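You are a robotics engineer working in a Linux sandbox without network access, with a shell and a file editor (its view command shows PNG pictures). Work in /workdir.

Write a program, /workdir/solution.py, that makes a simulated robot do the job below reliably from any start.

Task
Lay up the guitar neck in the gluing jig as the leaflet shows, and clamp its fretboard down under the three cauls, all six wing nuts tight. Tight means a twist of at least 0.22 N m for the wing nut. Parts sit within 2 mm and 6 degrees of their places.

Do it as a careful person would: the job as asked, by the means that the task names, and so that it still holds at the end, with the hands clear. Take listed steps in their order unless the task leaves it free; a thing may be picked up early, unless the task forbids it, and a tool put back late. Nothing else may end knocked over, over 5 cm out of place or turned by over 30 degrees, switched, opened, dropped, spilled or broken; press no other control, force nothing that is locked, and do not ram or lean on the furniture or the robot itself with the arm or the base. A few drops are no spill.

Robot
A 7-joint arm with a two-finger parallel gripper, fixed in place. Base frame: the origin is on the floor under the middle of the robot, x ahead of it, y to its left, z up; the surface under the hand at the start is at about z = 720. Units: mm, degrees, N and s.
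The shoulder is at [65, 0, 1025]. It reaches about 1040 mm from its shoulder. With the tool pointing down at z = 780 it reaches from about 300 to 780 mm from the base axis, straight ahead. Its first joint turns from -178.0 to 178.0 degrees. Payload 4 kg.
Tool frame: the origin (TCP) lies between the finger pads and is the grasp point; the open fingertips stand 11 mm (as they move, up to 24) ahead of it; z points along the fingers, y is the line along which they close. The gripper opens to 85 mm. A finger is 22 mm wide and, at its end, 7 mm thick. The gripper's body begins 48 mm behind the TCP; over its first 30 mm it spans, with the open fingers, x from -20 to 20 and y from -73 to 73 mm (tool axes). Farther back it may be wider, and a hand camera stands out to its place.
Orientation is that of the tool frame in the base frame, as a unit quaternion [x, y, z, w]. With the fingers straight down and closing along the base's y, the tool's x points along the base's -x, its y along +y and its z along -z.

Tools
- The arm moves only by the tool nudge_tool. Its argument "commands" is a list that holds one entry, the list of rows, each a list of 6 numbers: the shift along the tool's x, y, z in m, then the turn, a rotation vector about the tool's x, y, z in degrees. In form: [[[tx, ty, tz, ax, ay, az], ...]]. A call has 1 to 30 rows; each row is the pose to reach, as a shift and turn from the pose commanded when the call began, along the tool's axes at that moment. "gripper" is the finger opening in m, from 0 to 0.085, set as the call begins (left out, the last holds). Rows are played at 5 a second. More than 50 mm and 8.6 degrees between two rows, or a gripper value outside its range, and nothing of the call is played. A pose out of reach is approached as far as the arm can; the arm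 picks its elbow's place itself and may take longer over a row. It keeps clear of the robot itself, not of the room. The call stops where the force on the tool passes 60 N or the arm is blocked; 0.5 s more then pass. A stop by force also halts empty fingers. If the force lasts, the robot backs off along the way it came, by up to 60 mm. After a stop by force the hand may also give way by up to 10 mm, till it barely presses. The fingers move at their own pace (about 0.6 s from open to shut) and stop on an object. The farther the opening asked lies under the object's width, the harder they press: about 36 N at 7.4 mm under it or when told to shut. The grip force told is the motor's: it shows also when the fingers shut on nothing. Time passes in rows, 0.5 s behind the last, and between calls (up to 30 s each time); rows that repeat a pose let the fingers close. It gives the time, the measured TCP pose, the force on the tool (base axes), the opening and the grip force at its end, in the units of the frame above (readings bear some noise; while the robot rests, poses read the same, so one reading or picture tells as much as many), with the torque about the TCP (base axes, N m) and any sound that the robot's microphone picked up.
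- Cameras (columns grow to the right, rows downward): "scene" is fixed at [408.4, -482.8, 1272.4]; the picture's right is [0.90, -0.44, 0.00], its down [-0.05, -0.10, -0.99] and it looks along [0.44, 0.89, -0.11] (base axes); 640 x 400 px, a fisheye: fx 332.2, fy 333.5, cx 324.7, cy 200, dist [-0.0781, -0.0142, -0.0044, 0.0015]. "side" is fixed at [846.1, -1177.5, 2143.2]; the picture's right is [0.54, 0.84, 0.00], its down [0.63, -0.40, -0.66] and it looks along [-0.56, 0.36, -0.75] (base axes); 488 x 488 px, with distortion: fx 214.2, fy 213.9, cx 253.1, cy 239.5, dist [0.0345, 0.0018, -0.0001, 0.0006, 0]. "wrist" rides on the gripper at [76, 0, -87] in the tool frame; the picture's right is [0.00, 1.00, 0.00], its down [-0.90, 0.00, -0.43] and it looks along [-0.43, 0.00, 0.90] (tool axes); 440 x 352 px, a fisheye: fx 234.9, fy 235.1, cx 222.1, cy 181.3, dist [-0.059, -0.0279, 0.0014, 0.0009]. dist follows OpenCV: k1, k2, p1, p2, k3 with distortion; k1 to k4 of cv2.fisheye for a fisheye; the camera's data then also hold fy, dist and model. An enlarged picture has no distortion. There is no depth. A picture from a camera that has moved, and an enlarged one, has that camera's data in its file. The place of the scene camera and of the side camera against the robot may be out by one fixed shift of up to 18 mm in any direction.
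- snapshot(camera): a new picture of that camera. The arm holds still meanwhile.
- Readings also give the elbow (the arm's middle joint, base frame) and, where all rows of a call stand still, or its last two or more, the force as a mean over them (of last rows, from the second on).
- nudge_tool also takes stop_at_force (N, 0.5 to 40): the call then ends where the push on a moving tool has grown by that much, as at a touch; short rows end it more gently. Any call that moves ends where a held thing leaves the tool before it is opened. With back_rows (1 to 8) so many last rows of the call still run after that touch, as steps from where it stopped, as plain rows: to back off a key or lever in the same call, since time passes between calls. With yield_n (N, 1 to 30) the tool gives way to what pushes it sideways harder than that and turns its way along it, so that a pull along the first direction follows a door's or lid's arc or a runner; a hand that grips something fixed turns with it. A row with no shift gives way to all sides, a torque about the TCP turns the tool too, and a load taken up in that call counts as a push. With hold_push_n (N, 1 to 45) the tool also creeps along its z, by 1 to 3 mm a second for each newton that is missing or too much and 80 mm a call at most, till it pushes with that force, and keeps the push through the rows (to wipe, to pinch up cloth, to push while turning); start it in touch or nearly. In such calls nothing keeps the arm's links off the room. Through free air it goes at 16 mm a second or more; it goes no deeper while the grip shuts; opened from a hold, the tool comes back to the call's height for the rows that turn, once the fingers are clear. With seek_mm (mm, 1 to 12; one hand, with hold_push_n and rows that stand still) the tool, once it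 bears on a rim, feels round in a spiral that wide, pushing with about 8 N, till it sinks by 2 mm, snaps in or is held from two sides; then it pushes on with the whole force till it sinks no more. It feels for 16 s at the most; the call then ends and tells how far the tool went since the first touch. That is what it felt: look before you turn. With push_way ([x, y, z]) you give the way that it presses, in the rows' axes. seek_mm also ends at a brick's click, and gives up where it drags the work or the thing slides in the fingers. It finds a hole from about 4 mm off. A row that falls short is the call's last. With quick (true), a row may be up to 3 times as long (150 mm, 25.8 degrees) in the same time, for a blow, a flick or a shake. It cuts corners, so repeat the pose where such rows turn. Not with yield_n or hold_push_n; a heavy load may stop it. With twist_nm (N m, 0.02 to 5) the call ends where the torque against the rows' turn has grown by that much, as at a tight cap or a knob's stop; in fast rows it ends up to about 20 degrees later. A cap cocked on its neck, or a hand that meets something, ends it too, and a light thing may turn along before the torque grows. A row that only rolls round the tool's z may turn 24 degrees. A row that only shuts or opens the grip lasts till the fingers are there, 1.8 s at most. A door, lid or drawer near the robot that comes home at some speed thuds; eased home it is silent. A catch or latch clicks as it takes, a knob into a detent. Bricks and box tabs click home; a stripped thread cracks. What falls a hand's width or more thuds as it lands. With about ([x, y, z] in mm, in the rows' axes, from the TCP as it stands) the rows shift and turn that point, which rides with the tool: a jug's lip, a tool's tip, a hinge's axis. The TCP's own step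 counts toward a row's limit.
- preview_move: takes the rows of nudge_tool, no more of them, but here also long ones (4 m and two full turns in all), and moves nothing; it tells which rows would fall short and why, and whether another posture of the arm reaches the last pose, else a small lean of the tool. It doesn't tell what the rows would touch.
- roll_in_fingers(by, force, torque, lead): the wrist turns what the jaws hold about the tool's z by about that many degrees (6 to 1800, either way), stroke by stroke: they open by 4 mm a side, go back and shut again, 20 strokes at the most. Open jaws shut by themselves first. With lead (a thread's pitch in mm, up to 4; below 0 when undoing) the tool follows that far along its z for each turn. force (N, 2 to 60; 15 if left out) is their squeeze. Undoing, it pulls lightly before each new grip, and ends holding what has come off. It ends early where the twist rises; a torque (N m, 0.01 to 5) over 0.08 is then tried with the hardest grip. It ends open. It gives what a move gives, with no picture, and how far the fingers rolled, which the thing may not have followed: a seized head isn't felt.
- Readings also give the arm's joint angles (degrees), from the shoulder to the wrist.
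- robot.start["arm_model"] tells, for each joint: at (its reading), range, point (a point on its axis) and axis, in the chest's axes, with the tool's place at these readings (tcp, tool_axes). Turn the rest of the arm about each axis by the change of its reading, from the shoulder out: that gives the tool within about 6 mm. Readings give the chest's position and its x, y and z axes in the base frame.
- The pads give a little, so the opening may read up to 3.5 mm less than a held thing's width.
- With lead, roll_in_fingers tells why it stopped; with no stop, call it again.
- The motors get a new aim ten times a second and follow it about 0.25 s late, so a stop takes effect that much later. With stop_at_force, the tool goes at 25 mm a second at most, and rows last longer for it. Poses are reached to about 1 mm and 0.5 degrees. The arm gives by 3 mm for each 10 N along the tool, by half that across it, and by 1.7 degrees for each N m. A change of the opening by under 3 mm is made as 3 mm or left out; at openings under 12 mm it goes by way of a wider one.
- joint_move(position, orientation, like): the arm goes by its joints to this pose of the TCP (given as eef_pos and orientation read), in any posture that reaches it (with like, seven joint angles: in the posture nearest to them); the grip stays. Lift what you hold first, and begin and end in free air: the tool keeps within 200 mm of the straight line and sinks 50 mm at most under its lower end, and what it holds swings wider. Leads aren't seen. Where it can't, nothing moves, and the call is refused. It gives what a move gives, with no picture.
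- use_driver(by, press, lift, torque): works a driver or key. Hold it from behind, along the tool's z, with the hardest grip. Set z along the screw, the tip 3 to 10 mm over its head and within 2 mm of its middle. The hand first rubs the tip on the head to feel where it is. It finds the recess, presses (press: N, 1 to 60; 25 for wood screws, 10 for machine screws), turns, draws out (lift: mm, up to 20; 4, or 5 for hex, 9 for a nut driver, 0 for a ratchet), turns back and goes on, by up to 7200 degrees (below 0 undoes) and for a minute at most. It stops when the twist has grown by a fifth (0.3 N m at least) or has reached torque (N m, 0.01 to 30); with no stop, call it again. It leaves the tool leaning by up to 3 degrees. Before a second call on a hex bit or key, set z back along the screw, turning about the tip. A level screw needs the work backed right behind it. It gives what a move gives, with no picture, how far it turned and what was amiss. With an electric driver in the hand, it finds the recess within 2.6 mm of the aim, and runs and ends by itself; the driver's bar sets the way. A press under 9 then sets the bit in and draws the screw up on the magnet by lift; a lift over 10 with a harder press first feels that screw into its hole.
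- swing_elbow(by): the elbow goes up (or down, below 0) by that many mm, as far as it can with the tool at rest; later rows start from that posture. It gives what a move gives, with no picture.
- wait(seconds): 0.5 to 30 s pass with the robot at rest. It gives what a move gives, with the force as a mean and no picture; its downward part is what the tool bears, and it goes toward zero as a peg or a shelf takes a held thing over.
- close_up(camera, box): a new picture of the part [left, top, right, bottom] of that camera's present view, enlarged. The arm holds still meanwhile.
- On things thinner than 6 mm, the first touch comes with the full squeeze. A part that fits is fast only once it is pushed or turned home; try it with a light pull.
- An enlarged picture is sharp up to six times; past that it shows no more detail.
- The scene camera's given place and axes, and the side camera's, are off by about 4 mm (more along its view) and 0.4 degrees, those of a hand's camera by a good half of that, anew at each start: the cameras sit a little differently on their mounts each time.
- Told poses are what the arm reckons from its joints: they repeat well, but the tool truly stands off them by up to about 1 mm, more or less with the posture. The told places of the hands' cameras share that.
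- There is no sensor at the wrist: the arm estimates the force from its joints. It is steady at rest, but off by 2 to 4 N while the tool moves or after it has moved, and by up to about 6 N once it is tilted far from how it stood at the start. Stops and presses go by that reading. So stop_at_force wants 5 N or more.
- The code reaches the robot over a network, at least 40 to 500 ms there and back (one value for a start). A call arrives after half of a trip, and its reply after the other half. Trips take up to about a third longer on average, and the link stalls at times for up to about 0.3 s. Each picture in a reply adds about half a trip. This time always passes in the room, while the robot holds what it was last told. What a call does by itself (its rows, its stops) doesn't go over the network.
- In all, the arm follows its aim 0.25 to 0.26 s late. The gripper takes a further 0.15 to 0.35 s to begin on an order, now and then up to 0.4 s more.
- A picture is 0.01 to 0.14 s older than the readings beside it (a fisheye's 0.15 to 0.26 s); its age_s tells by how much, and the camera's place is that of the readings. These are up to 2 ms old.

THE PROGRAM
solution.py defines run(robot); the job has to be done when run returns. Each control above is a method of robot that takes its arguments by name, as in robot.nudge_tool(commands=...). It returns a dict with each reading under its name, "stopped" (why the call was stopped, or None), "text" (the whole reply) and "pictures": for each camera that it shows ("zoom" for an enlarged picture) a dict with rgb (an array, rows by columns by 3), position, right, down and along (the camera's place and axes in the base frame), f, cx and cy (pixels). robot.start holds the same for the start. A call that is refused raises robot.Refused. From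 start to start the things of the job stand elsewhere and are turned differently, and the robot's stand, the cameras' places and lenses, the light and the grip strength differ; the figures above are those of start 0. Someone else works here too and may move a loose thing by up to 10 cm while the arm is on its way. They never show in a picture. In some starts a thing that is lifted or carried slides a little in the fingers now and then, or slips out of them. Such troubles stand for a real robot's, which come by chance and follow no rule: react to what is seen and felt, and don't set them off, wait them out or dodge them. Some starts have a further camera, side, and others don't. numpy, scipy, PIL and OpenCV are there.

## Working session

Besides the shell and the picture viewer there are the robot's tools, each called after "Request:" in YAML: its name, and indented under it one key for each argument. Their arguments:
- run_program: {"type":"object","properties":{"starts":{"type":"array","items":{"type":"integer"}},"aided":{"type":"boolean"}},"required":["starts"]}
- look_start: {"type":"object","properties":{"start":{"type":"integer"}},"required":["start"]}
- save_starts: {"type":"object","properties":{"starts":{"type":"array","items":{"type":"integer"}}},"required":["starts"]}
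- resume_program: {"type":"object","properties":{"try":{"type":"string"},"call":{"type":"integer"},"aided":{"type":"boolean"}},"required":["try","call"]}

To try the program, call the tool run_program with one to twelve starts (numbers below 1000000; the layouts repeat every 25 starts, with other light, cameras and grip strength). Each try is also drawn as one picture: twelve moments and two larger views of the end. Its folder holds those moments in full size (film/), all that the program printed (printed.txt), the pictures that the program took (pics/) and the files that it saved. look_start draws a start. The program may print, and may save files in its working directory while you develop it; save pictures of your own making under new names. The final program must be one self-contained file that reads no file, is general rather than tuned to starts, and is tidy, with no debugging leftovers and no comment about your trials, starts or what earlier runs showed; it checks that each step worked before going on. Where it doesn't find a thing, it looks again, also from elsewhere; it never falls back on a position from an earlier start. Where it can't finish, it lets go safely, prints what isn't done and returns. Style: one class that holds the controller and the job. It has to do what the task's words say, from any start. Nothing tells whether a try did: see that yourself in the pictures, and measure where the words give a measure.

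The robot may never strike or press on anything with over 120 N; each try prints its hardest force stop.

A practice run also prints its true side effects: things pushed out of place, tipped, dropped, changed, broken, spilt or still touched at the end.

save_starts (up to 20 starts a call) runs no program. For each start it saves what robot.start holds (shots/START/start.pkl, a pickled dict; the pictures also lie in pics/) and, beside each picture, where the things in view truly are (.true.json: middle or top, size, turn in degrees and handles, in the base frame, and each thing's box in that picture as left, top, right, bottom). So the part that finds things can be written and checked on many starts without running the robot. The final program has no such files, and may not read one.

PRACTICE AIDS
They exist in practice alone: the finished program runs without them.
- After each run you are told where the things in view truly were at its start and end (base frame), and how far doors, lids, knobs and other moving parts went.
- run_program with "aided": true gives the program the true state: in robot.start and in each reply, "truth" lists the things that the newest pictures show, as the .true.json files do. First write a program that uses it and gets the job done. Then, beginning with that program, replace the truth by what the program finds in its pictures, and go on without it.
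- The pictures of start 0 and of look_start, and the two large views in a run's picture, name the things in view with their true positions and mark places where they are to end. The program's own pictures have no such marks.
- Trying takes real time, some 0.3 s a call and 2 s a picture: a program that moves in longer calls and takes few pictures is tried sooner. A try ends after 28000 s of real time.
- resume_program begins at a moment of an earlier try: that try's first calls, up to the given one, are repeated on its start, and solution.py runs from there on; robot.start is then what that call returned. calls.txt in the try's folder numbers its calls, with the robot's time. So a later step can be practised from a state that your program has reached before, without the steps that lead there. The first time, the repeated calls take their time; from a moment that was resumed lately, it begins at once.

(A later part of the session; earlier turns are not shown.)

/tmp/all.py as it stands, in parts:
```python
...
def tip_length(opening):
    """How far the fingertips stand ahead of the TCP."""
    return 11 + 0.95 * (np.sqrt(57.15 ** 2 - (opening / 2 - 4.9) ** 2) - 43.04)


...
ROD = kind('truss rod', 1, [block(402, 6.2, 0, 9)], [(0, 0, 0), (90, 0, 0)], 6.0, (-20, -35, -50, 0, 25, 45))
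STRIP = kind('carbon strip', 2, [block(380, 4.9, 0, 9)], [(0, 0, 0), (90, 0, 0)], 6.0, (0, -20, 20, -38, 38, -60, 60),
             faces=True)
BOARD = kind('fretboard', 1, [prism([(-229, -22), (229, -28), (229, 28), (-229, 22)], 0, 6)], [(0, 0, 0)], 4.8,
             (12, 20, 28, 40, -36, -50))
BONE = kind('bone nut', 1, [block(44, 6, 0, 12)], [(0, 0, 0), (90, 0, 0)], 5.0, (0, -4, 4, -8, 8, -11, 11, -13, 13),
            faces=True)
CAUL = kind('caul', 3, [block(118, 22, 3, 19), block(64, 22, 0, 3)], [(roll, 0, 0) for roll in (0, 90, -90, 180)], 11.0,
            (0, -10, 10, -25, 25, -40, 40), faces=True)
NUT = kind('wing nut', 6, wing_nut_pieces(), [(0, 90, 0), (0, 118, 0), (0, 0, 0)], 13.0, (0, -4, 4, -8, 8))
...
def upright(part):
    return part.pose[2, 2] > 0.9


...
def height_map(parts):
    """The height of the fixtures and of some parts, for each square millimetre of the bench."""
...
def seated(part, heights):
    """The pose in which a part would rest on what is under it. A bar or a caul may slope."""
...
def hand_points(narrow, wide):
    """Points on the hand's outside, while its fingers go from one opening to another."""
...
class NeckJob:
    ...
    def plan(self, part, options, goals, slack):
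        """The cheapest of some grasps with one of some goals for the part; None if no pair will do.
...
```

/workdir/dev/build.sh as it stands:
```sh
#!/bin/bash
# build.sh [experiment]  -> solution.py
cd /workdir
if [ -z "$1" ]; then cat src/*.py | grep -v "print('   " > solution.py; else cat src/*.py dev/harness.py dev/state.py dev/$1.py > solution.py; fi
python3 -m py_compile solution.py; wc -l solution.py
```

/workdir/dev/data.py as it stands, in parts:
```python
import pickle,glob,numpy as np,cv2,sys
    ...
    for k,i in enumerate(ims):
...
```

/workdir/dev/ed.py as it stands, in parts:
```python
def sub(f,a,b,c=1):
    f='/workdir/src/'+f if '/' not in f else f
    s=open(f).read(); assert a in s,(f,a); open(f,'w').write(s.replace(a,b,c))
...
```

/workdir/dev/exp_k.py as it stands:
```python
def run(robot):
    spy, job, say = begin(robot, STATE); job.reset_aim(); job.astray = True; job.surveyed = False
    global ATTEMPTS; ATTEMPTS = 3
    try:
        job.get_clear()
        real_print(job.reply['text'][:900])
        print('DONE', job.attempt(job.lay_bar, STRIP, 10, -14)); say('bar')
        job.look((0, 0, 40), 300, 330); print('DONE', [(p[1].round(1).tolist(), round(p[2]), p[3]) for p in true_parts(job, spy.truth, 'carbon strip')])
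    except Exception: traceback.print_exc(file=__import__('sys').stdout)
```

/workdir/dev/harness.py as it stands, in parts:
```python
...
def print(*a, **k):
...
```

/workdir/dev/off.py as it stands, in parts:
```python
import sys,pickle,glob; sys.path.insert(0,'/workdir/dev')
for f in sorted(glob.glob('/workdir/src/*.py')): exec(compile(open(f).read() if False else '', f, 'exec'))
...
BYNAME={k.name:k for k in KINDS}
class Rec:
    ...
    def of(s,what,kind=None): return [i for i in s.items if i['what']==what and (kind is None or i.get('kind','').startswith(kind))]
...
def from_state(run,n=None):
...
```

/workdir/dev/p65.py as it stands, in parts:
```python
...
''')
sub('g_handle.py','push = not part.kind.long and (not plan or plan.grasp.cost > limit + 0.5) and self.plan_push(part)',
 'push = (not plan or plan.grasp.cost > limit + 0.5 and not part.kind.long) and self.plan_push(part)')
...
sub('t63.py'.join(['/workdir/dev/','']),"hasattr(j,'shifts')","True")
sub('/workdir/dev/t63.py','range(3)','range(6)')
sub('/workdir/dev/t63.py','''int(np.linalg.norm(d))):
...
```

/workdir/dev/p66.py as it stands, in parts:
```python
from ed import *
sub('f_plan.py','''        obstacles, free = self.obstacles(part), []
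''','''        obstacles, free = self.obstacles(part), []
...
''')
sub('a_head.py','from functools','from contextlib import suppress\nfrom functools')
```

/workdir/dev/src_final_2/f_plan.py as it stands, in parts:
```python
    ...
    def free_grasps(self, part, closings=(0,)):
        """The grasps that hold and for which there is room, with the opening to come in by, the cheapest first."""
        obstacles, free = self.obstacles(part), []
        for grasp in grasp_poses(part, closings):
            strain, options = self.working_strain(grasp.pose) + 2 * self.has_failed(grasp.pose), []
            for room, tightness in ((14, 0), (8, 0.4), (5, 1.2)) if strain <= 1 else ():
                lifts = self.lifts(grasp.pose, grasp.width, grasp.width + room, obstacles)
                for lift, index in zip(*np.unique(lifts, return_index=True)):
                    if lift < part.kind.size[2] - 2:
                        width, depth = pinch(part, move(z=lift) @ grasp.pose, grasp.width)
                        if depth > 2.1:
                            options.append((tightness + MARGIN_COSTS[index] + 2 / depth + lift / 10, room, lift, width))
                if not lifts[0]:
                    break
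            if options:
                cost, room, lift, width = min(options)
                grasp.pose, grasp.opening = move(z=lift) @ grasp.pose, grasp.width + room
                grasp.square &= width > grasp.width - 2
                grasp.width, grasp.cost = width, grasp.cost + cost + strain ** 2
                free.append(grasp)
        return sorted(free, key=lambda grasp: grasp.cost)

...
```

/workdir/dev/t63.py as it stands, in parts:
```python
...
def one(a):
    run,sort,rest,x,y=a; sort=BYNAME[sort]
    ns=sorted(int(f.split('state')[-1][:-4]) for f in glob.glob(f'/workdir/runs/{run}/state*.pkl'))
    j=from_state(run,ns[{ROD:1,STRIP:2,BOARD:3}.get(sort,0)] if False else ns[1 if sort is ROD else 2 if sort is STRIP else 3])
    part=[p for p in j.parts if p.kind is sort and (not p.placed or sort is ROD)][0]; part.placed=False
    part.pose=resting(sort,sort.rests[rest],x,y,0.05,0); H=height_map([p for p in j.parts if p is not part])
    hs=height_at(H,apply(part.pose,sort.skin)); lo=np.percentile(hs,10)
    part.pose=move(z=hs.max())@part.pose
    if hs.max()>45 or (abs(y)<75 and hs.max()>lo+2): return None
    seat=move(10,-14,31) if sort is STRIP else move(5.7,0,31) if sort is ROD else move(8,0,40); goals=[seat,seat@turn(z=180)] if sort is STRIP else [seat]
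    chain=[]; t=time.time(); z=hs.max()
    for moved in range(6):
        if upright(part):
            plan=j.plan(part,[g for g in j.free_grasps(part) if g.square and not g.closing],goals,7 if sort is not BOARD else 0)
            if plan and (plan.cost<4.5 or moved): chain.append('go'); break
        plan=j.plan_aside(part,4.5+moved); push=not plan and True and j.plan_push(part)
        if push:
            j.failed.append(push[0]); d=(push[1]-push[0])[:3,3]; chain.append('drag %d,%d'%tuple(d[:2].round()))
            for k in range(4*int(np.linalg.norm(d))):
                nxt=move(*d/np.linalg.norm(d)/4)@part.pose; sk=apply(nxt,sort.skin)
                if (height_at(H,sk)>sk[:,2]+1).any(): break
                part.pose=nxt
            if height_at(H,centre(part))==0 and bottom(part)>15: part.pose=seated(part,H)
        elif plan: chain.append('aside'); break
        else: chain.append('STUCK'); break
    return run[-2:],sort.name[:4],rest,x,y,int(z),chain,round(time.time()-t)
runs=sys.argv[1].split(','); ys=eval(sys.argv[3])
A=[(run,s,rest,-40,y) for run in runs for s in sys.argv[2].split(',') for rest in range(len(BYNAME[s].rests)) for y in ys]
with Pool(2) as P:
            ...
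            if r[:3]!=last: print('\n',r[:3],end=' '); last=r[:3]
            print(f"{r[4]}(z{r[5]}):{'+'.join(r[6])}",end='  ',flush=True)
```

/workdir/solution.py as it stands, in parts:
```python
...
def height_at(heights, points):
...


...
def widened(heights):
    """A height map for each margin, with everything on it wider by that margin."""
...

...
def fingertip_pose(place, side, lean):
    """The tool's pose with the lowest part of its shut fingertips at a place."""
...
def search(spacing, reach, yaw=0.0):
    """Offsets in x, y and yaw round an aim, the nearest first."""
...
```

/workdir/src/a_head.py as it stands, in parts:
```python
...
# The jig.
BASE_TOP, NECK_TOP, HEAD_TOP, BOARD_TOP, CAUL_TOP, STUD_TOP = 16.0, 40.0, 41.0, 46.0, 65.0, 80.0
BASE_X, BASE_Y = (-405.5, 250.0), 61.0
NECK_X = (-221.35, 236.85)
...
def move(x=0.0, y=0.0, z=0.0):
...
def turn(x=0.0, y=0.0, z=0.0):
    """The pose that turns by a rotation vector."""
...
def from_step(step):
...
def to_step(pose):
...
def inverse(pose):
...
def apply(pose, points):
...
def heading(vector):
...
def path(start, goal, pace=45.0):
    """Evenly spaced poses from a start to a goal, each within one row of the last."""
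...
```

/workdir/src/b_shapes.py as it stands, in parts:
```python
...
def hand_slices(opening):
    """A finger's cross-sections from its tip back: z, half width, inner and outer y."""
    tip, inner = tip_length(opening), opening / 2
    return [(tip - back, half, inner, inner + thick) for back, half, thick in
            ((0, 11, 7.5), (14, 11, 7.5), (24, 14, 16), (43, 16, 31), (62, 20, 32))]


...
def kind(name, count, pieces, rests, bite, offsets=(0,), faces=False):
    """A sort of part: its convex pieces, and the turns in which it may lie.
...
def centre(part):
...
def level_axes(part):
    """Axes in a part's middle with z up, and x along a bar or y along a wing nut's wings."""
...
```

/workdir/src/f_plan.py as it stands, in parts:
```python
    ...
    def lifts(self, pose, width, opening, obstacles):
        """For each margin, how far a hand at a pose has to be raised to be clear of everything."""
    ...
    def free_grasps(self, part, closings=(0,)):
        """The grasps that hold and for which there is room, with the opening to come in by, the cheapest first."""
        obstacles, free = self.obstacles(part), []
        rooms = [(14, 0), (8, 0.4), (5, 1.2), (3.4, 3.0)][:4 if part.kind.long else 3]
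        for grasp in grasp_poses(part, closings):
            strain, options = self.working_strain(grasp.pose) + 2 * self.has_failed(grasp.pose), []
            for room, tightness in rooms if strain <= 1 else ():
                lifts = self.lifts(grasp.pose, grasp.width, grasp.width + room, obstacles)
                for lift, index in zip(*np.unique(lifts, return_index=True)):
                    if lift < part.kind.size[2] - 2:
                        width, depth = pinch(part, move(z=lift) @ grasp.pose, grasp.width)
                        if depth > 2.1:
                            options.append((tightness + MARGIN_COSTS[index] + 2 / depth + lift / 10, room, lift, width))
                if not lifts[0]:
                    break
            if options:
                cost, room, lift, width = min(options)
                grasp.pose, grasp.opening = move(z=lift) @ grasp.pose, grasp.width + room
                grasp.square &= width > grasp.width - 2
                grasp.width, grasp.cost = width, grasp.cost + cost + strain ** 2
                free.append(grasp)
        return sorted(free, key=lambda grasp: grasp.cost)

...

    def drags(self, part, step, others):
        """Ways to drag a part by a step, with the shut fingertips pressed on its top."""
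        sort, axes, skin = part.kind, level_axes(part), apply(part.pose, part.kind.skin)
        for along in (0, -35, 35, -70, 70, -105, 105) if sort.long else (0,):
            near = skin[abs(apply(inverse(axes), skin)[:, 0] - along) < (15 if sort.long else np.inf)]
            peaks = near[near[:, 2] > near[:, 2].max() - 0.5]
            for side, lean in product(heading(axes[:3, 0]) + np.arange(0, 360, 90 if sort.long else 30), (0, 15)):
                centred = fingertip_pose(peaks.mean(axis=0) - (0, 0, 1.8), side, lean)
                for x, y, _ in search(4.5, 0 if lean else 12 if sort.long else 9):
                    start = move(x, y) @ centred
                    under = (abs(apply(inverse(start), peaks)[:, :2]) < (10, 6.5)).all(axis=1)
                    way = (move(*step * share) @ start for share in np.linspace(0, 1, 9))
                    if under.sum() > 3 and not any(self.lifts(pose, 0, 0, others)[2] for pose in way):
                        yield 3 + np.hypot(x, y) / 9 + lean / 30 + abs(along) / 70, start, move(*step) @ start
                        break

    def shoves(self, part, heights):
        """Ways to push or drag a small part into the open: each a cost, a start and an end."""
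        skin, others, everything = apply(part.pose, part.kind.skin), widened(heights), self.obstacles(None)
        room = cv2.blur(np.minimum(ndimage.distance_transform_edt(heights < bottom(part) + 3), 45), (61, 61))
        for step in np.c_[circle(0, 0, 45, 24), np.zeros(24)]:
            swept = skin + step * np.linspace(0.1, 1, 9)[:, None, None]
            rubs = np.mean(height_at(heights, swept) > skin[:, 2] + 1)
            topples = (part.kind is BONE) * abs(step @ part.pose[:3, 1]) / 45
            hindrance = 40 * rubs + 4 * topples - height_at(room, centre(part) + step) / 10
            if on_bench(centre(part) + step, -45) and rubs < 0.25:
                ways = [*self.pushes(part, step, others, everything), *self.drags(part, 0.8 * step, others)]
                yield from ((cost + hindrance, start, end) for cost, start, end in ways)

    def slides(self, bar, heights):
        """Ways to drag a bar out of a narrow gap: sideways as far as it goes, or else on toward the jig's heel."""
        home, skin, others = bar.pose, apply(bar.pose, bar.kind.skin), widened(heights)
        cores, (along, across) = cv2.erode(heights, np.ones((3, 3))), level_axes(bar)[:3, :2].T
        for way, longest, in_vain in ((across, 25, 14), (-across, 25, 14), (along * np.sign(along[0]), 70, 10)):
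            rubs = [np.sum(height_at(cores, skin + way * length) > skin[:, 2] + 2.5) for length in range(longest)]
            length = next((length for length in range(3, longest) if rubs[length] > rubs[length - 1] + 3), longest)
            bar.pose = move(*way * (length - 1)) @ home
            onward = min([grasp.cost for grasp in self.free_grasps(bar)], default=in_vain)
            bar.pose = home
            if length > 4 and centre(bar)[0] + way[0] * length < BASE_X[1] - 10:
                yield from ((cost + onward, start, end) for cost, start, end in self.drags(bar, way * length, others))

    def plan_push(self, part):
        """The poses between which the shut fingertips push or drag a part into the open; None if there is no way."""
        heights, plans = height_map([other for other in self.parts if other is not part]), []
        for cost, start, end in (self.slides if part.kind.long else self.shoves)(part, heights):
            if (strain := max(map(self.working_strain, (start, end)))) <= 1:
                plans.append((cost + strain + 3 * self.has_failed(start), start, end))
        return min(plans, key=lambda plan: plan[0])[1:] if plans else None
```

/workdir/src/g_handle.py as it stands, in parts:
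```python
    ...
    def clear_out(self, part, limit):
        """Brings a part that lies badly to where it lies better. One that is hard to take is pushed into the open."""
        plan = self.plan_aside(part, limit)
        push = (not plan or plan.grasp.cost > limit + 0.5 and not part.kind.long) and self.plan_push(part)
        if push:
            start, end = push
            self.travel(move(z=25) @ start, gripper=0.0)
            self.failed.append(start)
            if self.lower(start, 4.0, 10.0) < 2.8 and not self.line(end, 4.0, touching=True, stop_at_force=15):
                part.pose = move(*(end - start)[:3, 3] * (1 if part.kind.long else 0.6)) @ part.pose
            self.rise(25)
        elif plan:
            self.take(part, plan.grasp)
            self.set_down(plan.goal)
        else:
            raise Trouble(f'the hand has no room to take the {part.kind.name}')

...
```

```bash
cd /workdir; cat src/e_parts.py; cat dev/t56.py
```

```text
    # ------------------------------------------------------------------ finding parts

    @property
    def placed(self):
        return [part for part in self.parts if part.placed]

    def bare_bench(self, view):
        """The pixels of an enlarged picture that look at the bench's top, away from the jig and the leaflet."""
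        picture, camera = view.picture, self.camera(view)
        height, width = view.hidden.shape
        rays = grid(np.arange(width) - picture['cx'], np.arange(height) - picture['cy'], picture['f']) / picture['f']
        rays = rays @ camera[:3, :3].T
        ground = camera[:3, 3] - rays * camera[2, 3] / np.minimum(rays[..., 2:], -0.01)
        return on_bench(ground, -8) & ~on_jig(ground) & ~view.hidden

    def tones(self, view):
        """Brightness, red over green and green over blue, each against the bench close by."""
        colour = view.log - self.bench_colour
        bare, field = self.bare_bench(view), np.zeros(3, np.float32)
        for allowed, darkest in ((0.16, -0.6), (0.07, -0.25), (0.05, -0.15)):
            rest = colour - field
            bench = bare & (np.linalg.norm(np.diff(rest), axis=-1) < allowed) & (rest.mean(axis=-1) > darkest)
            if bench.mean() < 0.03:
                break
            field = np.median(colour[bench], axis=0)
            if allowed < 0.1:
                weight = bench[..., None].astype(np.float32)
                total = cv2.blur(cv2.blur(np.dstack([colour * weight, weight]), (71, 71)), (71, 71))
                field = (total[..., :3] + 0.01 * field) / (total[..., 3:] + 0.01)
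        red, green, blue = np.moveaxis(colour - field, -1, 0)
        return (red + green + blue) / 3, red - green, green - blue

    def image_of(self, sort, view):
        """How much each pixel looks like a sort of part; NaN under the fingers.

        Where the red is clipped, a pixel is brighter and redder than it shows.
        """
        if not hasattr(view, 'tones'):
            view.tones, view.images = self.tones(view), {}
        if sort.name not in view.images:
            light, red, yellow = view.tones
            level = np.exp(view.log[..., 0])
            clipped = ramp(level / max(np.percentile(level, 99.9), 243), 0.93, 0.99)
            image = likeness(sort, light + 0.15 * clipped, red * (1 + clipped), yellow)
            if sort is NUT:
                image = self.with_glints(view, image)
            view.images[sort.name] = np.where(view.hidden, np.nan, image).astype(np.float32)
        return view.images[sort.name]

    def with_glints(self, view, brass):
        """Brass that mirrors a lamp shows nearly white: adds the bright patches close to its yellow."""
        light, red, _ = view.tones
        scale = view.picture['f'] / self.camera(view)[2, 3]
        near = ndimage.distance_transform_edt(brass < 0.6) < 17 * scale
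        glint = near * ramp(light + red, 0.08, 0.2) * ramp(np.exp(view.log[..., 0]), 210, 245)
        return cv2.morphologyEx(np.maximum(brass, glint), cv2.MORPH_CLOSE, np.ones((3, 3)))

    def from_above(self, images, views, ground):
        """Images' values on a grid of places, each from the view that sees it most steeply."""
        top, best = np.zeros(ground.shape[:2], np.float32), np.full(ground.shape[:2], np.inf)
        for image, view in zip(images, views):
            values = sample(image, self.pixels(view, ground))
            slant = np.linalg.norm(ground[..., :2] - self.camera(view)[:2, 3], axis=-1)
            better = np.isfinite(values) & (slant < best)
            top[better], best[better] = values[better], slant[better]
        return top

    def spot(self, sort, views, area, known):
        """Places in an area where a part of this sort may lie, the likeliest first.

        Places at which a close look has shown nothing count for less.
        """
        long = sort.long
        step = 2.0 if long else 1.0
        ground = grid(np.arange(area[0], area[1], step), np.arange(area[2], area[3], step))
        floors = cv2.morphologyEx(height_map(self.placed), cv2.MORPH_OPEN, np.ones((20, 20)))
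        floors = np.where(on_jig(ground), height_at(floors, ground), 8 if long else 0)
        ground[..., 2] = floors + (8 if sort is NUT else sort.size[2] * 0.8)
        top = self.from_above([self.image_of(sort, view) for view in views], views, ground)
        top *= on_bench(ground, 3 if sort is CAUL else 30)
        half = int((np.linalg.norm(sort.size) / 2 + 12) / step)
        options = [(rest, yaw) for rest in sort.rests[:None if sort in (NUT, BONE) else 1] for yaw in
                   np.arange(0, 360 if sort in (BOARD, NUT) else 180, 0.75 if long else 5 if sort is CAUL else 10)]
        best, choice = np.zeros(top.shape, np.float32), np.zeros(top.shape, int)
        for index, (rest, yaw) in enumerate(options):
            pose = resting(sort, rest, 0, 0, yaw, 0)
            outlines = [(apply(pose, piece)[:, :2] / step + half) * 3 for piece in sort.pieces]
            mask = filled(outlines, (6 * half + 1,) * 2)[::3, ::3]
            rings = ring_templates(mask, 2 / step, 5 / step, yaw if sort in (CAUL, BONE) else None)
            score = np.min([cv2.filter2D(top, -1, ring, borderType=cv2.BORDER_CONSTANT) for ring in rings], axis=0)
            choice[score > best] = index
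            best = np.maximum(best, score)
        best *= on_bench(ground, 12) * np.where(on_jig(ground), 0.7, 1)
        refuted = [covers(guess, ground, 8) for guess in self.refuted if guess.kind is sort]
        best *= np.where(np.any(refuted, axis=0), 0.5, 1)
        found = []
        for part in known:
            if part.kind in (sort, CAUL, NUT, BONE) or not on_jig(centre(part)):
                best[covers(part, ground, 7 if sort is STRIP else 2)] = 0
        while best.max() > 0.2 and len(found) < sort.count + 3:
            row, column = np.unravel_index(best.argmax(), best.shape)
            rest, yaw = options[choice[row, column]]
            pose = resting(sort, rest, *ground[row, column, :2], yaw, floors[row, column])
            found.append(SimpleNamespace(kind=sort, pose=pose, placed=False, score=best[row, column]))
            best[covers(found[-1], ground, [sort.size[0] / 2.2 if long else 8, 8])] = 0
        return found

    def fit_part(self, part, views, doubt, reaches):
        """Moves a part's pose onto its edges in pictures. Gives the share of its outline that fits."""
        sort, axes = part.kind, level_axes(part)
        pieces = shown_pieces(sort, part.pose)

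        def place(change, view):
            return inverse(self.camera(view)) @ axes @ from_step(change) @ inverse(axes) @ part.pose

        sights = [(view, self.image_of(sort, view), partial(silhouette, pieces)) for view in views]
        change, share = self.fit(sights, place, doubt, reaches)
        part.pose = axes @ from_step(change) @ inverse(axes) @ part.pose
        return share

    def overlap(self, part, views):
        """How well a part's outline parts its likeness from the surroundings, 1 at best."""
        pieces, scores = shown_pieces(part.kind, part.pose), []
        for view in views:
            image = self.image_of(part.kind, view)
            mask = filled([self.pixels(view, apply(part.pose, piece)) for piece in pieces], image.shape)
            distance = ndimage.distance_transform_edt(~mask) * self.camera(view)[2, 3] / view.picture['f']
            inside, ring = image[mask], image[(distance > 0) & (distance < 3)]
            if np.isfinite(inside).sum() > 50:
                scores.append(np.nanmean(inside) - np.nanmean(ring))
        return np.mean(scores) if scores else 0.0

    def runs_on(self, part, views):
        """Whether the colour of what looks like a part goes on beyond its ends, as that of the bench's rim does."""
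        def colour(xs):
            patch = apply(level_axes(part), grid(xs, [-1, 0, 1], top_of(part) - centre(part)[2]))
            return np.array([self.from_above([view.log[..., channel] for view in views], views, patch).mean()
                             for channel in range(3)])

        half, near = part.kind.size[0] / 2, np.arange(2, 5)
        head, tail = (abs(colour(sign * (half - near)) - colour(sign * (half + near))).max() for sign in (-1, 1))
        return np.sqrt(head * tail) < 0.11

    def find_ends(self, part, views):
        """Slides a long part's pose along its length until both its ends lie on the ends that show."""
        sort, half = part.kind, int(part.kind.size[0] / 2)
        core = grid(np.arange(-half - 40, half + 41), np.linspace(-0.3, 0.3, 5) * sort.size[1], sort.middle[2])
        images = [self.image_of(sort, view) - 0.4 for view in views]
        profile = self.from_above(images, views, apply(part.pose, core)).mean(axis=0)
        match = np.convolve(profile, np.ones(2 * half + 1), 'valid')
        part.pose = part.pose @ move(x=match.argmax() - 40)

    def shows_cork(self, caul, views):
        """Whether the middle of a caul's upper face is darker and browner than its ends."""
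        images = [(light - red - yellow).astype(np.float32) for light, red, yellow in (view.tones for view in views)]
        face = caul.pose @ move(*CAUL.middle) @ move(z=8 * caul.pose[2, 2].round())
        middle, ends = (self.from_above(images, views, apply(face, grid(xs, np.array([-8, -7, 7, 8])))).mean(axis=0)
                        for xs in (np.arange(-29, 30), np.r_[-57:-35, 36:58]))
        return np.percentile(middle, 90) < np.median(ends) - 0.15

    def ways_to_lie(self, guess):
        sort, (x, y, _), yaw = guess.kind, centre(guess), heading(level_axes(guess)[:3, 0])
        for rest in sort.rests:
            for flip in (0, 180) if sort is NUT and rest[2, 2] < 0.9 else (0,):
                pose = resting(sort, rest, x, y, yaw + flip, bottom(guess))
                yield pose
                if sort is CAUL:
                    seat = seated(SimpleNamespace(kind=sort, pose=pose), height_map(self.placed))
                    if (apart(seat, pose) > 4).any():
                        yield seat

    def settle(self, guess, views):
        """Fits a part to close pictures from each way in which it may lie, and gives the best."""
        sort, fits = guess.kind, []
        for pose in self.ways_to_lie(guess):
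            part = SimpleNamespace(kind=sort, pose=pose, placed=False)
            if sort is NUT:
                self.fit_part(part, views, [4, 4, 2, 5, 3, 10], [3, 2, 1.5])
                part.share = self.fit_part(part, views, [4, 4, 3, 10, 8, 10], [1.5, 1, 0.7, 0.6])
            else:
                self.fit_part(part, views, [8, 3, 3, 0.01, 5 if sort is CAUL else 0.01, 3],
                              [6, 4, 2] if sort.long else [5, 3, 2] if sort is CAUL else [3, 2])
                if sort.long:
                    self.find_ends(part, views)
                part.share = self.fit_part(part, views, [2, 2, 2, 0.3, 1, 1], [1.5, 1, 0.7, 0.6])
            wrong_way_up = sort is CAUL and abs(pose[2, 2]) > 0.5 and self.shows_cork(part, views) != (pose[2, 2] < 0)
            part.score = 0 if wrong_way_up else self.overlap(part, views)
            fits.append(part)
        return max(fits, key=lambda part: part.score + part.share)

    def survey(self, shift=0.0):
        """Looks over the whole bench for the parts that are still loose."""
        places = [(x + shift, y) for y, way in ((-10, 1), (-200, -1)) for x in (290, 10, -250, -510)[::way]]
        views = [self.look((x, y, 10), 310, 330, side=90) for x, y in places]
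        if self.bench_colour is None:
            self.bench_colour = np.median(np.vstack([view.log[self.bare_bench(view)][::7] for view in views]), axis=0)
        self.parts, self.doubtful, self.surveyed = self.placed, [], True
        for sort in KINDS:
            wanted = sort.count - sum(part.kind is sort for part in self.placed)
            if wanted:
                found = self.spot(sort, views, (-660, 460, -340, 150), self.parts)
                self.parts += found[:wanted]
                self.doubtful += found[wanted:]

    def close_views(self, guess):
        sort, middle = guess.kind, centre(guess)
        if sort.long:
            side = self.outward(middle)
            across = side + wrap(heading(guess.pose[:3, 0]) + 90 - side, 180)
            ends = apply(guess.pose, [(sign * (sort.size[0] / 2 - 20), 0, sort.size[2]) for sign in (-1, 1)])
            reaches = np.linalg.norm((apply(self.frame, ends) - self.shoulder)[:, :2], axis=1)
            return [self.look(end, 130, 210, across, 10 + slant, slant) for end, reach in zip(ends, reaches)
                    for slant in (0, 22 if reach > 520 else -22)]
        size = sort.size[0] + 45
        return [self.look(middle, size, 170 + size / 3),
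                self.look(middle, size, 170 + size / 3, self.outward(middle) + 60, 25, 25)]

    def measure(self, guess):
        """The part that lies at or near a guess, from close pictures; None if it does not show."""
        sort, views = guess.kind, self.close_views(guess)
        known = [other for other in self.parts if other is not guess]
        part = self.settle(guess, views)
        if part.share < 0.85 and not sort.long:
            area = np.repeat(centre(guess)[:2], 2) + np.array([-1, 1, -1, 1]) * (sort.size[0] / 2 + 40)
            fits = [part] + [self.settle(other, views) for other in self.spot(sort, views, area, known)[:1]]
            part = max(fits, key=lambda fit: fit.score + fit.share)
        if part.share < 0.6 or part.score < np.interp(part.share, (0.6, 0.9), (0.4, 0.2)):
            return None
        if sort is not NUT and self.runs_on(part, views):
            return None
        if sort is ROD:
            self.face_rod(part, views)
        under = [other for other in known if top_of(other) < bottom(part) + 5]
        seat = seated(part, cv2.erode(height_map(under), np.ones((5, 5))))
        sunk = apply(seat, sort.middle)[2] - centre(part)[2]
        if sunk > 11:
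            return None
        doubt = 3 if on_jig(centre(part)) else 4 if sort in (NUT, BONE) else 8 if sort.long else 11
        if abs(sunk) < doubt or bottom(part) < -2:
            part.pose = seat
            self.fit_part(part, views, [1, 1, 0.01, 0.01, 0.01, 1], [1, 0.6])
        self.parts = known + [part]
        return part

    def face_rod(self, rod, views):
        """Turns a rod's pose so that its brass block is at its -x end."""
        brass = []
        for sign in (-1, 1):
            beyond = apply(rod.pose, grid(sign * np.arange(204, 217), np.arange(-3, 4), ROD.middle[2]))
            images = [(view.tones[0] + view.tones[1] + view.tones[2]).astype(np.float32) for view in views]
            brass.append(self.from_above(images, views, beyond).mean())
        if brass[1] > brass[0]:
            rod.pose = rod.pose @ move(*ROD.middle) @ turn(*180 * rod.pose[2, :3].round()) @ move(*-ROD.middle)

    def locate(self, sort):
        """The loose part of a sort that lies on the jig, or else is easiest to take, measured from close by."""
        for attempt, shift in enumerate((0, 0, 45, -45)):
            if attempt or not self.surveyed:
                self.survey(shift)
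            loose = [part for part in self.parts if part.kind is sort and not part.placed]
            loose.sort(key=lambda part: min([grasp.cost for grasp in self.free_grasps(part)], default=99)
                       - 50 * on_jig(apply(part.pose, sort.corners)).any())
            for guess in loose + [part for part in self.doubtful if part.kind is sort] if attempt else loose[:1]:
                part = self.measure(guess)
                if part:
                    return part
                self.refuted.append(guess)
        raise Trouble(f'no {sort.name} was found')

# synthetic coverage: a small part anywhere near fixtures
from off import *
from multiprocessing import Pool
import time
RUNS=['054_start16','054_start18','054_start39','054_start48','054_start21','054_start37']
def one(seed):
    rng=np.random.default_rng(seed); run=RUNS[seed%6]; sort=(BONE,NUT,CAUL)[seed//6%3] if len(sys.argv)<4 else BYNAME[sys.argv[3]]
    ns=sorted(int(f.split('state')[-1][:-4]) for f in glob.glob(f'/workdir/runs/{run}/state*.pkl'))
    j=from_state(run,ns[4] if sort is BONE else ns[5] if sort is CAUL else ns[min(8,len(ns)-1)])
    part=[p for p in j.parts if p.kind is sort and not p.placed][0]; H=j.obstacles(part)
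    while True:
        x=rng.uniform(*{'b':(-260,410),'w':(-620,100),'c':(0,400)}[sort.name[0]]); y=rng.uniform(-290,70)
        pose=resting(sort,sort.rests[rng.integers(2) if sort is not CAUL else 0],x,y,rng.uniform(0,360),0); sk=apply(pose,sort.skin)
        if height_at(H[3],sk).max()==0 and (height_at(H[0],apply(pose@move(*sort.middle),(sort.skin-sort.middle)*1.1)).max()>0 or rng.random()<0.01): break
    part.pose=pose; chain=[]; t=time.time()
    goals={'b':[move(-224.8,0,36.5)@turn(z=w) for w in (90,-90)],'c':[move(0,0,46)@turn(z=w) for w in (90,-90)],'w':[move(0,47,72.4)@turn(z=w) for w in range(0,360,15)]}[sort.name[0]]
    for moved in range(5):
        if upright(part):
            plan=j.plan(part,[g for g in j.free_grasps(part) if g.square and not g.closing and not (sort is NUT and g.offset)],goals,5 if sort is BONE else 0)
            if plan and (plan.cost<4.5 or moved): chain.append('go'); break
        plan=j.plan_aside(part,4.5+moved); push=(not plan or plan.grasp.cost>5) and j.plan_push(part)
        if push:
            drag=apply(push[0],FINGERTIPS)[:,2].min()>top_of(part)-2.01 and apply(push[0],FINGERTIPS)[:,2].min()<top_of(part)-1.79+0.5
            chain.append('drag' if drag else 'push'); j.failed.append(push[0]); d=(push[1]-push[0])[:3,3]; part.pose=move(*d/np.linalg.norm(d)*36)@part.pose
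        elif plan: chain.append('aside'); break
        else: chain.append('STUCK'); break
    else: chain.append('LOOP')
    return sort.name,run[-2:],round(x),round(y),round(heading(level_axes(SimpleNamespace(kind=sort,pose=pose))[:3,0])),round(pose[2,2],1),chain,round(time.time()-t)
with Pool(2) as P: res=P.map(one,range(int(sys.argv[1]),int(sys.argv[2])),1)
import collections
print(collections.Counter((r[0],*r[6]) for r in res))
for r in res:
    if r[6][-1] in('STUCK','LOOP') or len(r[6])>2: print(r)
```

```bash
cd /workdir; sed -n 1,16p src/d_fit.py; grep -n -A8 "^def path" src/a_head.py; cat dev/ed.py; cat > dev/p67.py <<'E'
import sys; sys.path.insert(0,'/workdir/dev')
def sub(f,a,b):
    p='/workdir/src/'+f; s=open(p).read(); assert s.count(a)==1,(f,a,s.count(a)); open(p,'w').write(s.replace(a,b))
def between(f,a,b,new):
    p='/workdir/src/'+f; s=open(p).read(); i=s.index(a); k=s.index(b,i); open(p,'w').write(s[:i]+new+s[k:])
sub('a_head.py','STUD_TOP = 16.0,','STUD_TOP = 18.0,')
sub('a_head.py','(-405.5, 250.0), 61.0','(-405.5, 250.0), 60.5')
sub('b_shapes.py','((0, 11, 7.5), (14, 11, 7.5), (24, 14, 16), (43, 16, 31), (62, 20, 32))]',
    '((0, 11, 7.5), (5, 11, 7.5), (6, 11, 11.5), (17, 11, 11.5), (24, 14, 16), (43, 16, 31), (62, 20, 32))]')
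sub('f_plan.py',"""        rooms = [(14, 0), (8, 0.4), (5, 1.2), (3.4, 3.0)][:4 if part.kind.long else 3]
""","")
sub('f_plan.py',"in rooms if strain <= 1 else ():","in ((14, 0), (8, 0.4), (5, 1.2)) if strain <= 1 else ():")
between('f_plan.py','    def drags(','    def shoves(','''    def drags(self, part, motion, others):
        """Ways to drag a part through a motion, with the shut fingertips pressed on its top."""
        sort, axes, skin = part.kind, level_axes(part), apply(part.pose, part.kind.skin)
        offsets = search(3.0, 11) if sort.long else search(4.5, 9)
        for along in (0, -35, 35, -70, 70, -105, 105) if sort.long else (0,):
            near = skin[abs(apply(inverse(axes), skin)[:, 0] - along) < (15 if sort.long else np.inf)]
            peaks = near[near[:, 2] > near[:, 2].max() - 0.5]
            for side, lean in product(heading(axes[:3, 0]) + np.arange(0, 360, 90 if sort.long else 30), (0, 15)):
                centred = fingertip_pose(peaks.mean(axis=0) - (0, 0, 1.8), side, lean)
                for x, y, _ in offsets[:1 if lean else None]:
                    start = move(x, y) @ centred
                    step = to_step(inverse(start) @ motion @ start)
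                    under = (abs(apply(inverse(start), peaks)[:, :2]) < (9.5, 5)).all(axis=1)
                    way = (start @ from_step(step * share) for share in np.linspace(0, 1, 9))
                    if under.sum() > 3 and not any(self.lifts(pose, 0, 0, others)[2] for pose in way):
                        cost = 2.5 + np.hypot(x, y) / 9 + lean / 30 + abs(along) / 140
                        yield cost + 18 / (np.linalg.norm(step[:3]) + 0.1), start, motion @ start
                        break

''')
sub('f_plan.py',"*self.drags(part, 0.8 * step, others)]","*self.drags(part, move(*0.8 * step), others)]")
between('f_plan.py','    def slides(','    def plan_push(','''    def slides(self, bar, heights):
        """Ways to drag a bar out of a narrow gap: sideways or swung as far as it goes, or else toward the heel."""
        home, axes, others = bar.pose, level_axes(bar), widened(heights)
        skin, cores = apply(home, bar.kind.skin), cv2.erode(heights, np.ones((3, 3)))
        steps = [(move(x=np.sign(axes[0, 0])), 70, 10)] + [(move(y=sign), 25, 14) for sign in (-1, 1)]
        steps += [(move(x=pivot) @ turn(z=angle) @ move(x=-pivot), 25, 20)
                  for pivot in np.arange(-160, 161, 40) for angle in (-0.3, 0.3)]
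        for step, most, in_vain in steps:
            motions = [axes @ np.linalg.matrix_power(step, count) @ inverse(axes) for count in range(most + 1)]
            rubs = [np.sum(height_at(cores, apply(motion, skin)) > skin[:, 2] + 2.5) for motion in motions]
            count = next((count for count in range(3, most) if rubs[count] > min(rubs[:count]) + 3), most)
            if count > 4 and apply(motions[count], centre(bar))[0] < BASE_X[1] - 10:
                bar.pose = motions[count - 1] @ home
                onward = min([grasp.cost for grasp in self.free_grasps(bar)], default=in_vain)
                bar.pose = home
                if onward < 20:
                    yield from ((cost + onward, *poses) for cost, *poses in self.drags(bar, motions[count], others))

''')
sub('g_handle.py',"""                part.pose = move(*(end - start)[:3, 3] * (1 if part.kind.long else 0.6)) @ part.pose
""","""                part.pose = (end @ inverse(start) if part.kind.long else move(*0.6 * (end - start)[:3, 3])) @ part.pose
""")
E
python3 dev/p67.py; dev/build.sh; awk 'length>120' solution.py
python3 - <<'E'
s=open('/workdir/dev/t63.py').read()
a=s.index("            j.failed.append(push[0]); d="); b=s.index("            if height_at(H,centre(part))==0")
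s=s[:a]+'''            j.failed.append(push[0]); M=push[1]@inverse(push[0]); d=(push[1]-push[0])[:3,3]; chain.append('drag %d,%d,%.1f'%(*d[:2].round(),to_step(M)[5]))
            st=to_step(inverse(push[0])@push[1]); home=part.pose
            for share in np.linspace(0,1,80)[1:]:
                nxt=push[0]@from_step(st*share)@inverse(push[0])@home; sk=apply(nxt,sort.skin)
                if (height_at(cv2.erode(H,np.ones((2,2))) if share<0.02 and False else H,sk)>sk[:,2]+1).sum()>12: break
                part.pose=nxt
'''+s[b:]
s=s.replace("-40,y) for run","X,y) for run").replace("runs=sys.argv[1]","X=int(sys.argv[4]) if len(sys.argv)>4 else -40\nruns=sys.argv[1]").replace("{'+'.join(r[6])}","{'+'.join(r[6])} {r[7]}s")
open('/workdir/dev/t63.py','w').write(s)
E
cd dev; time python3 t63.py 062_start162,062_start169 "carbon strip" "[-64,-67,-70,-74,-77]" -60
```

```text
    # ------------------------------------------------------------------ fitting shapes to pictures

    def hidden(self, view, opening):
        """The pixels of a picture that the fingers may cover."""
        finger = np.array([(x * (half + 1.5), y, z + 1.5) for z, half, inner, outer in hand_slices(opening)
                           for x in (-1, 1) for y in (inner - 1.5, outer + 1.5)])
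        return filled([to_pixels(view.picture, apply(inverse(self.mount @ self.mount_error), finger * [1, sign, 1]))
                       for sign in (-1, 1)], view.log.shape[:2])

    def edges_near(self, view, image, pairs, reach):
        """Where an image falls off most steeply across each mark (in camera axes), within a reach in mm."""
        pixels = to_pixels(view.picture, pairs)
        along = pixels[:, 1] - pixels[:, 0]
        normals = along[:, ::-1] * [-1, 1] / (np.linalg.norm(along, axis=1, keepdims=True) + 1e-9)
        scale = view.picture['f'] / np.maximum(pairs[:, 0, 2], 1)
        offsets = (reach * scale + 4)[:, None] * np.linspace(-1, 1, 49)
88:def path(start, goal, pace=45.0):
89-    """Evenly spaced poses from a start to a goal, each within one row of the last."""
90-    shift, swing = goal[:3, 3] - start[:3, 3], to_step(inverse(start) @ goal)[3:]
91-    count = int(np.ceil(max(np.linalg.norm(shift) / pace, np.linalg.norm(swing) / 8, 1) - 0.03))
92-    return [move(*shift * share) @ start @ turn(*swing * share) for share in np.arange(1, count + 1) / count]
93-
94-
95-def apart(pose, other):
96-    """The distance and the angle between two poses."""
def sub(f,a,b,c=1):
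    f='/workdir/src/'+f if '/' not in f else f
    s=open(f).read(); assert a in s,(f,a); open(f,'w').write(s.replace(a,b,c))
def between(f,a,b,new):
    f='/workdir/src/'+f if '/' not in f else f
    s=open(f).read(); i=s.index(a); k=s.index(b,i) if b else len(s); open(f,'w').write(s[:i]+new+s[k:])
1856 solution.py

 ('62', 'carb', 0) -64(z0):drag 0,-16,0.0+go 6s  -67(z0):drag 0,-13,0.0+go 8s  -70(z0):drag 0,-10,0.0+go 9s  -74(z0):drag 0,-6,0.0+go 9s  -77(z0):drag 70,0,0.0+drag 1,-20,7.5+go 18s  
 ('62', 'carb', 1) -67(z0):drag 70,0,0.0+drag 1,-15,5.4+aside 18s  -70(z0):drag 70,0,0.0+drag 1,-16,4.8+aside 25s  -74(z0):drag 70,0,0.0+drag 1,-17,5.4+aside 25s  -77(z13):aside 4s  
 ('69', 'carb', 0) -64(z0):drag 0,-16,0.0+go 5s  -67(z0):drag 0,-13,0.0+go 7s  -70(z0):drag 0,-10,0.0+go 11s  -74(z0):drag 0,-6,0.0+go 9s  -77(z0):drag 70,0,0.0+drag 1,-20,7.5+go 20s  
 ('69', 'carb', 1) -67(z0):drag 70,0,0.0+drag 1,-15,5.4+aside 18s  -70(z0):drag 70,0,0.0+drag 1,-13,4.8+aside 27s  -74(z0):drag 70,0,0.0+drag 1,-17,5.4+aside 22s  -77(z13):aside 4s  
real	2m2.166s
user	3m30.842s
sys	0m11.016s
```

```bash
cd /workdir/dev; cat > t65.py <<'E'
from off import *
import off
from multiprocessing import Pool
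new=hand_slices
def old(opening):
    tip, inner = tip_length(opening), opening / 2
    return [(tip - back, half, inner, inner + thick) for back, half, thick in ((0, 11, 7.5), (14, 11, 7.5), (24, 14, 16), (43, 16, 31), (62, 20, 32))]
def goals(s):
    return {ROD.name:[move(5.7,0,31)],STRIP.name:[move(10,-14,31),move(10,-14,31)@turn(z=180)],BOARD.name:[move(7.95,0,40)],BONE.name:[move(-224.8,0,36.5)@turn(z=w) for w in (90,-90)],
      CAUL.name:[move(0,0,46)@turn(z=w) for w in (90,-90)],NUT.name:[move(0,47,72.4)@turn(z=w) for w in range(0,360,15)]}[s.name]
def one(run):
    R=Rec(run); out=[]
    ns=sorted(int(f.split('state')[-1][:-4]) for f in glob.glob(f'/workdir/runs/{run}/state*.pkl'))
    for i in R.of('settle'):
        if i['share']<0.75: continue
        prev=[n for n in ns if n<=i['call']]
        if len(prev)<2: continue
        j=from_state(run,prev[-1]); s=BYNAME[i['kind']]
        part=SimpleNamespace(kind=s,pose=i['result'],placed=False)
        same=[p for p in j.parts if p.kind is s and not p.placed]
        if not same: continue
        near=min(same,key=lambda p:np.linalg.norm(centre(p)-centre(part))); j.parts=[p for p in j.parts if p is not near]+[part]
        part.pose=seated(part,cv2.erode(height_map(j.placed),np.ones((5,5)))); res=[]
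        for hs,top in ((old,16.),(new,18.)):
            off.hand_slices=hs; off.BASE_TOP=top; hand_points.cache_clear()
            G=j.free_grasps(part); P=None
            if upright(part): P=j.plan(part,[g for g in G if g.square and not g.closing and not (s is NUT and g.offset)],goals(s),7 if s in (ROD,STRIP) else 5 if s is BONE else 0)
            res.append((round(G[0].cost,1) if G else None, P and round(P.cost,1)))
        a,b=res
        if any((x is None)!=(y is None) or (x and abs(x-y)>0.3) for x,y in zip(a,b)): out.append((run,i['call'],s.name,centre(part).round(),a,b))
    return out
runs=[r.split('/')[-1] for r in sorted(glob.glob('/workdir/runs/06[02]_*')) if glob.glob(r+'/rec.pkl')]
with Pool(1) as P:
    for r,o in zip(runs,P.imap(one,runs)):
        print(r,len(o),flush=True)
        for x in o: print('  ',x,flush=True)
E
(python3 t65.py > /tmp/t65.txt 2>&1 &) ; cd ..; sed -i '/real_print(job.reply/d' dev/exp_k.py; dev/build.sh exp_k
```

```text
1948 solution.py
```

Request:
resume_program:
  try: "062_start161"
  call: 165
  aided: true

```text
start 161: the program ran to its end; ended at 732 s after 151 calls; force stops 0; side effects: none; picture: runs/065_start161/film.png
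truly, at the start (base frame, mm): truss rod middle [477.0, 130.0, 733.0], turned -90.0 degrees; carbon strip middle [362.0, 398.0, 725.0], turned -89.0 degrees; carbon strip middle [545.0, 130.0, 733.0], turned -90.0 degrees; slotted fretboard middle [421.0, 130.0, 731.0], turned -90.0 degrees; bone nut middle [458.0, -300.0, 726.0], turned -176.0 degrees; cork-faced caul middle [471.0, -169.0, 729.0], turned -116.0 degrees; cork-faced caul middle [404.0, -290.0, 729.0], turned -169.0 degrees; cork-faced caul middle [558.0, -299.0, 729.0], turned 81.0 degrees; wing nut middle [562.0, 619.0, 727.0], turned -67.0 degrees; wing nut middle [487.0, 461.0, 729.0], turned 110.0 degrees; wing nut middle [541.0, 362.0, 727.0], turned -86.0 degrees; wing nut middle [702.0, 533.0, 727.0], turned -52.0 degrees; wing nut middle [408.0, 561.0, 727.0], turned -50.0 degrees; wing nut middle [425.0, 398.0, 727.0], turned 151.0 degrees
truly, at the end (base frame, mm): 
[149] DONE True
[151] DONE []
```

```bash
cd /workdir; cat runs/065_start161/log.txt | cut -c1-200; grep "stop_at_force': 15\|stop_at_force': 10" runs/065_start161/moves.txt | cut -c1-200; cat /tmp/t65.txt
```

```text
  [24] settle carbon strip at [-60.9 -65.5   5.1] tilt 0 share 0.85 score 0.64
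  [36] settle carbon strip at [-60.9 -73.3   0. ] tilt 0 share 0.53 score 0.37
  [44] settle carbon strip at [-60.9 -73.5  -0.4] tilt 0 share 0.52 score 0.37
  [68] settle carbon strip at [-61.1 -70.9   1.9] tilt 90 share 1.00 score 0.82
  [80] settle carbon strip at [ 10.  -72.3   4.2] tilt 90 share 0.97 score 0.82
  [92] settle carbon strip at [  8.9 -82.9   3. ] tilt 90 share 0.99 score 0.82
  [111] settle carbon strip at [ -75.4 -146.9   13. ] tilt 90 share 0.84 score 0.80
  [129] settle carbon strip at [ -74.9 -114.5   16. ] tilt 0 share 0.88 score 0.64
   along 4 -0.27
   short 0.4 bite 5.8 pitch 1.0
   feel -0.2 -0.1 0.3
DONE True
== bar call 149 t=729.1
DONE []
26 452.1 nudge_tool {'commands': 9, 'stop_at_force': 10.0} p [-61.4, -75.4, 33.7] F [-0.5, 0.7, 5.4] T [-0.26, -0.3, 0.12] gap 0.0 28.5 [13, 49, 0, 91, 0, 40, -13] None ['mean force: [-0.65, 0.61, 5.4
27 453.9 nudge_tool {'commands': 5, 'stop_at_force': 15} p [-61.2, -91.1, 31.1] F [1.1, 0.6, -0.3] T [0.03, -0.1, 0.06] gap 0.0 28.1 [13, 48, 0, 94, 0, 38, -13] None []
70 551.6 nudge_tool {'commands': 9, 'stop_at_force': 10.0} p [-96.9, -75.3, 28.8] F [1.9, 2.0, 4.6] T [-0.11, -0.03, -0.08] gap 0.0 31.4 [31, 52, 24, 90, -28, 45, -85] None ['mean force: [1.76, 1.83, 
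71 556.2 nudge_tool {'commands': 19, 'stop_at_force': 15} p [-26.9, -76.0, 28.8] F [0.6, 3.2, 3.3] T [-0.27, -0.22, -0.02] gap 0.0 30.9 [23, 50, 24, 93, -27, 42, -77] None []
82 586.9 nudge_tool {'commands': 9, 'stop_at_force': 10.0} p [-61.5, -73.8, 28.9] F [-1.7, 1.7, 4.4] T [-0.25, -0.43, -0.02] gap 0.0 28.2 [3, 51, -16, 91, 19, 41, 61] None ['mean force: [-1.77, 1.75, 
83 588.9 nudge_tool {'commands': 6, 'stop_at_force': 15} p [-61.7, -88.8, 28.7] F [3.2, 1.5, 2.9] T [0.02, -0.15, 0.09] gap 0.0 29.1 [3, 50, -17, 94, 21, 39, 64] None []
062_start150 0
062_start161 0
062_start162 0
062_start163 0
062_start164 0
062_start165 1
   ('062_start165', 500, 'wing nut', array([-448.,   29.,    7.]), (np.float64(1.8), None), (np.float64(2.2), None))
062_start166 0
062_start167 0
062_start168 0
062_start169 0
062_start170 0
062_start171 1
   ('062_start171', 585, 'wing nut', array([-319., -102.,    7.]), (np.float64(2.7), None), (np.float64(3.2), None))
```

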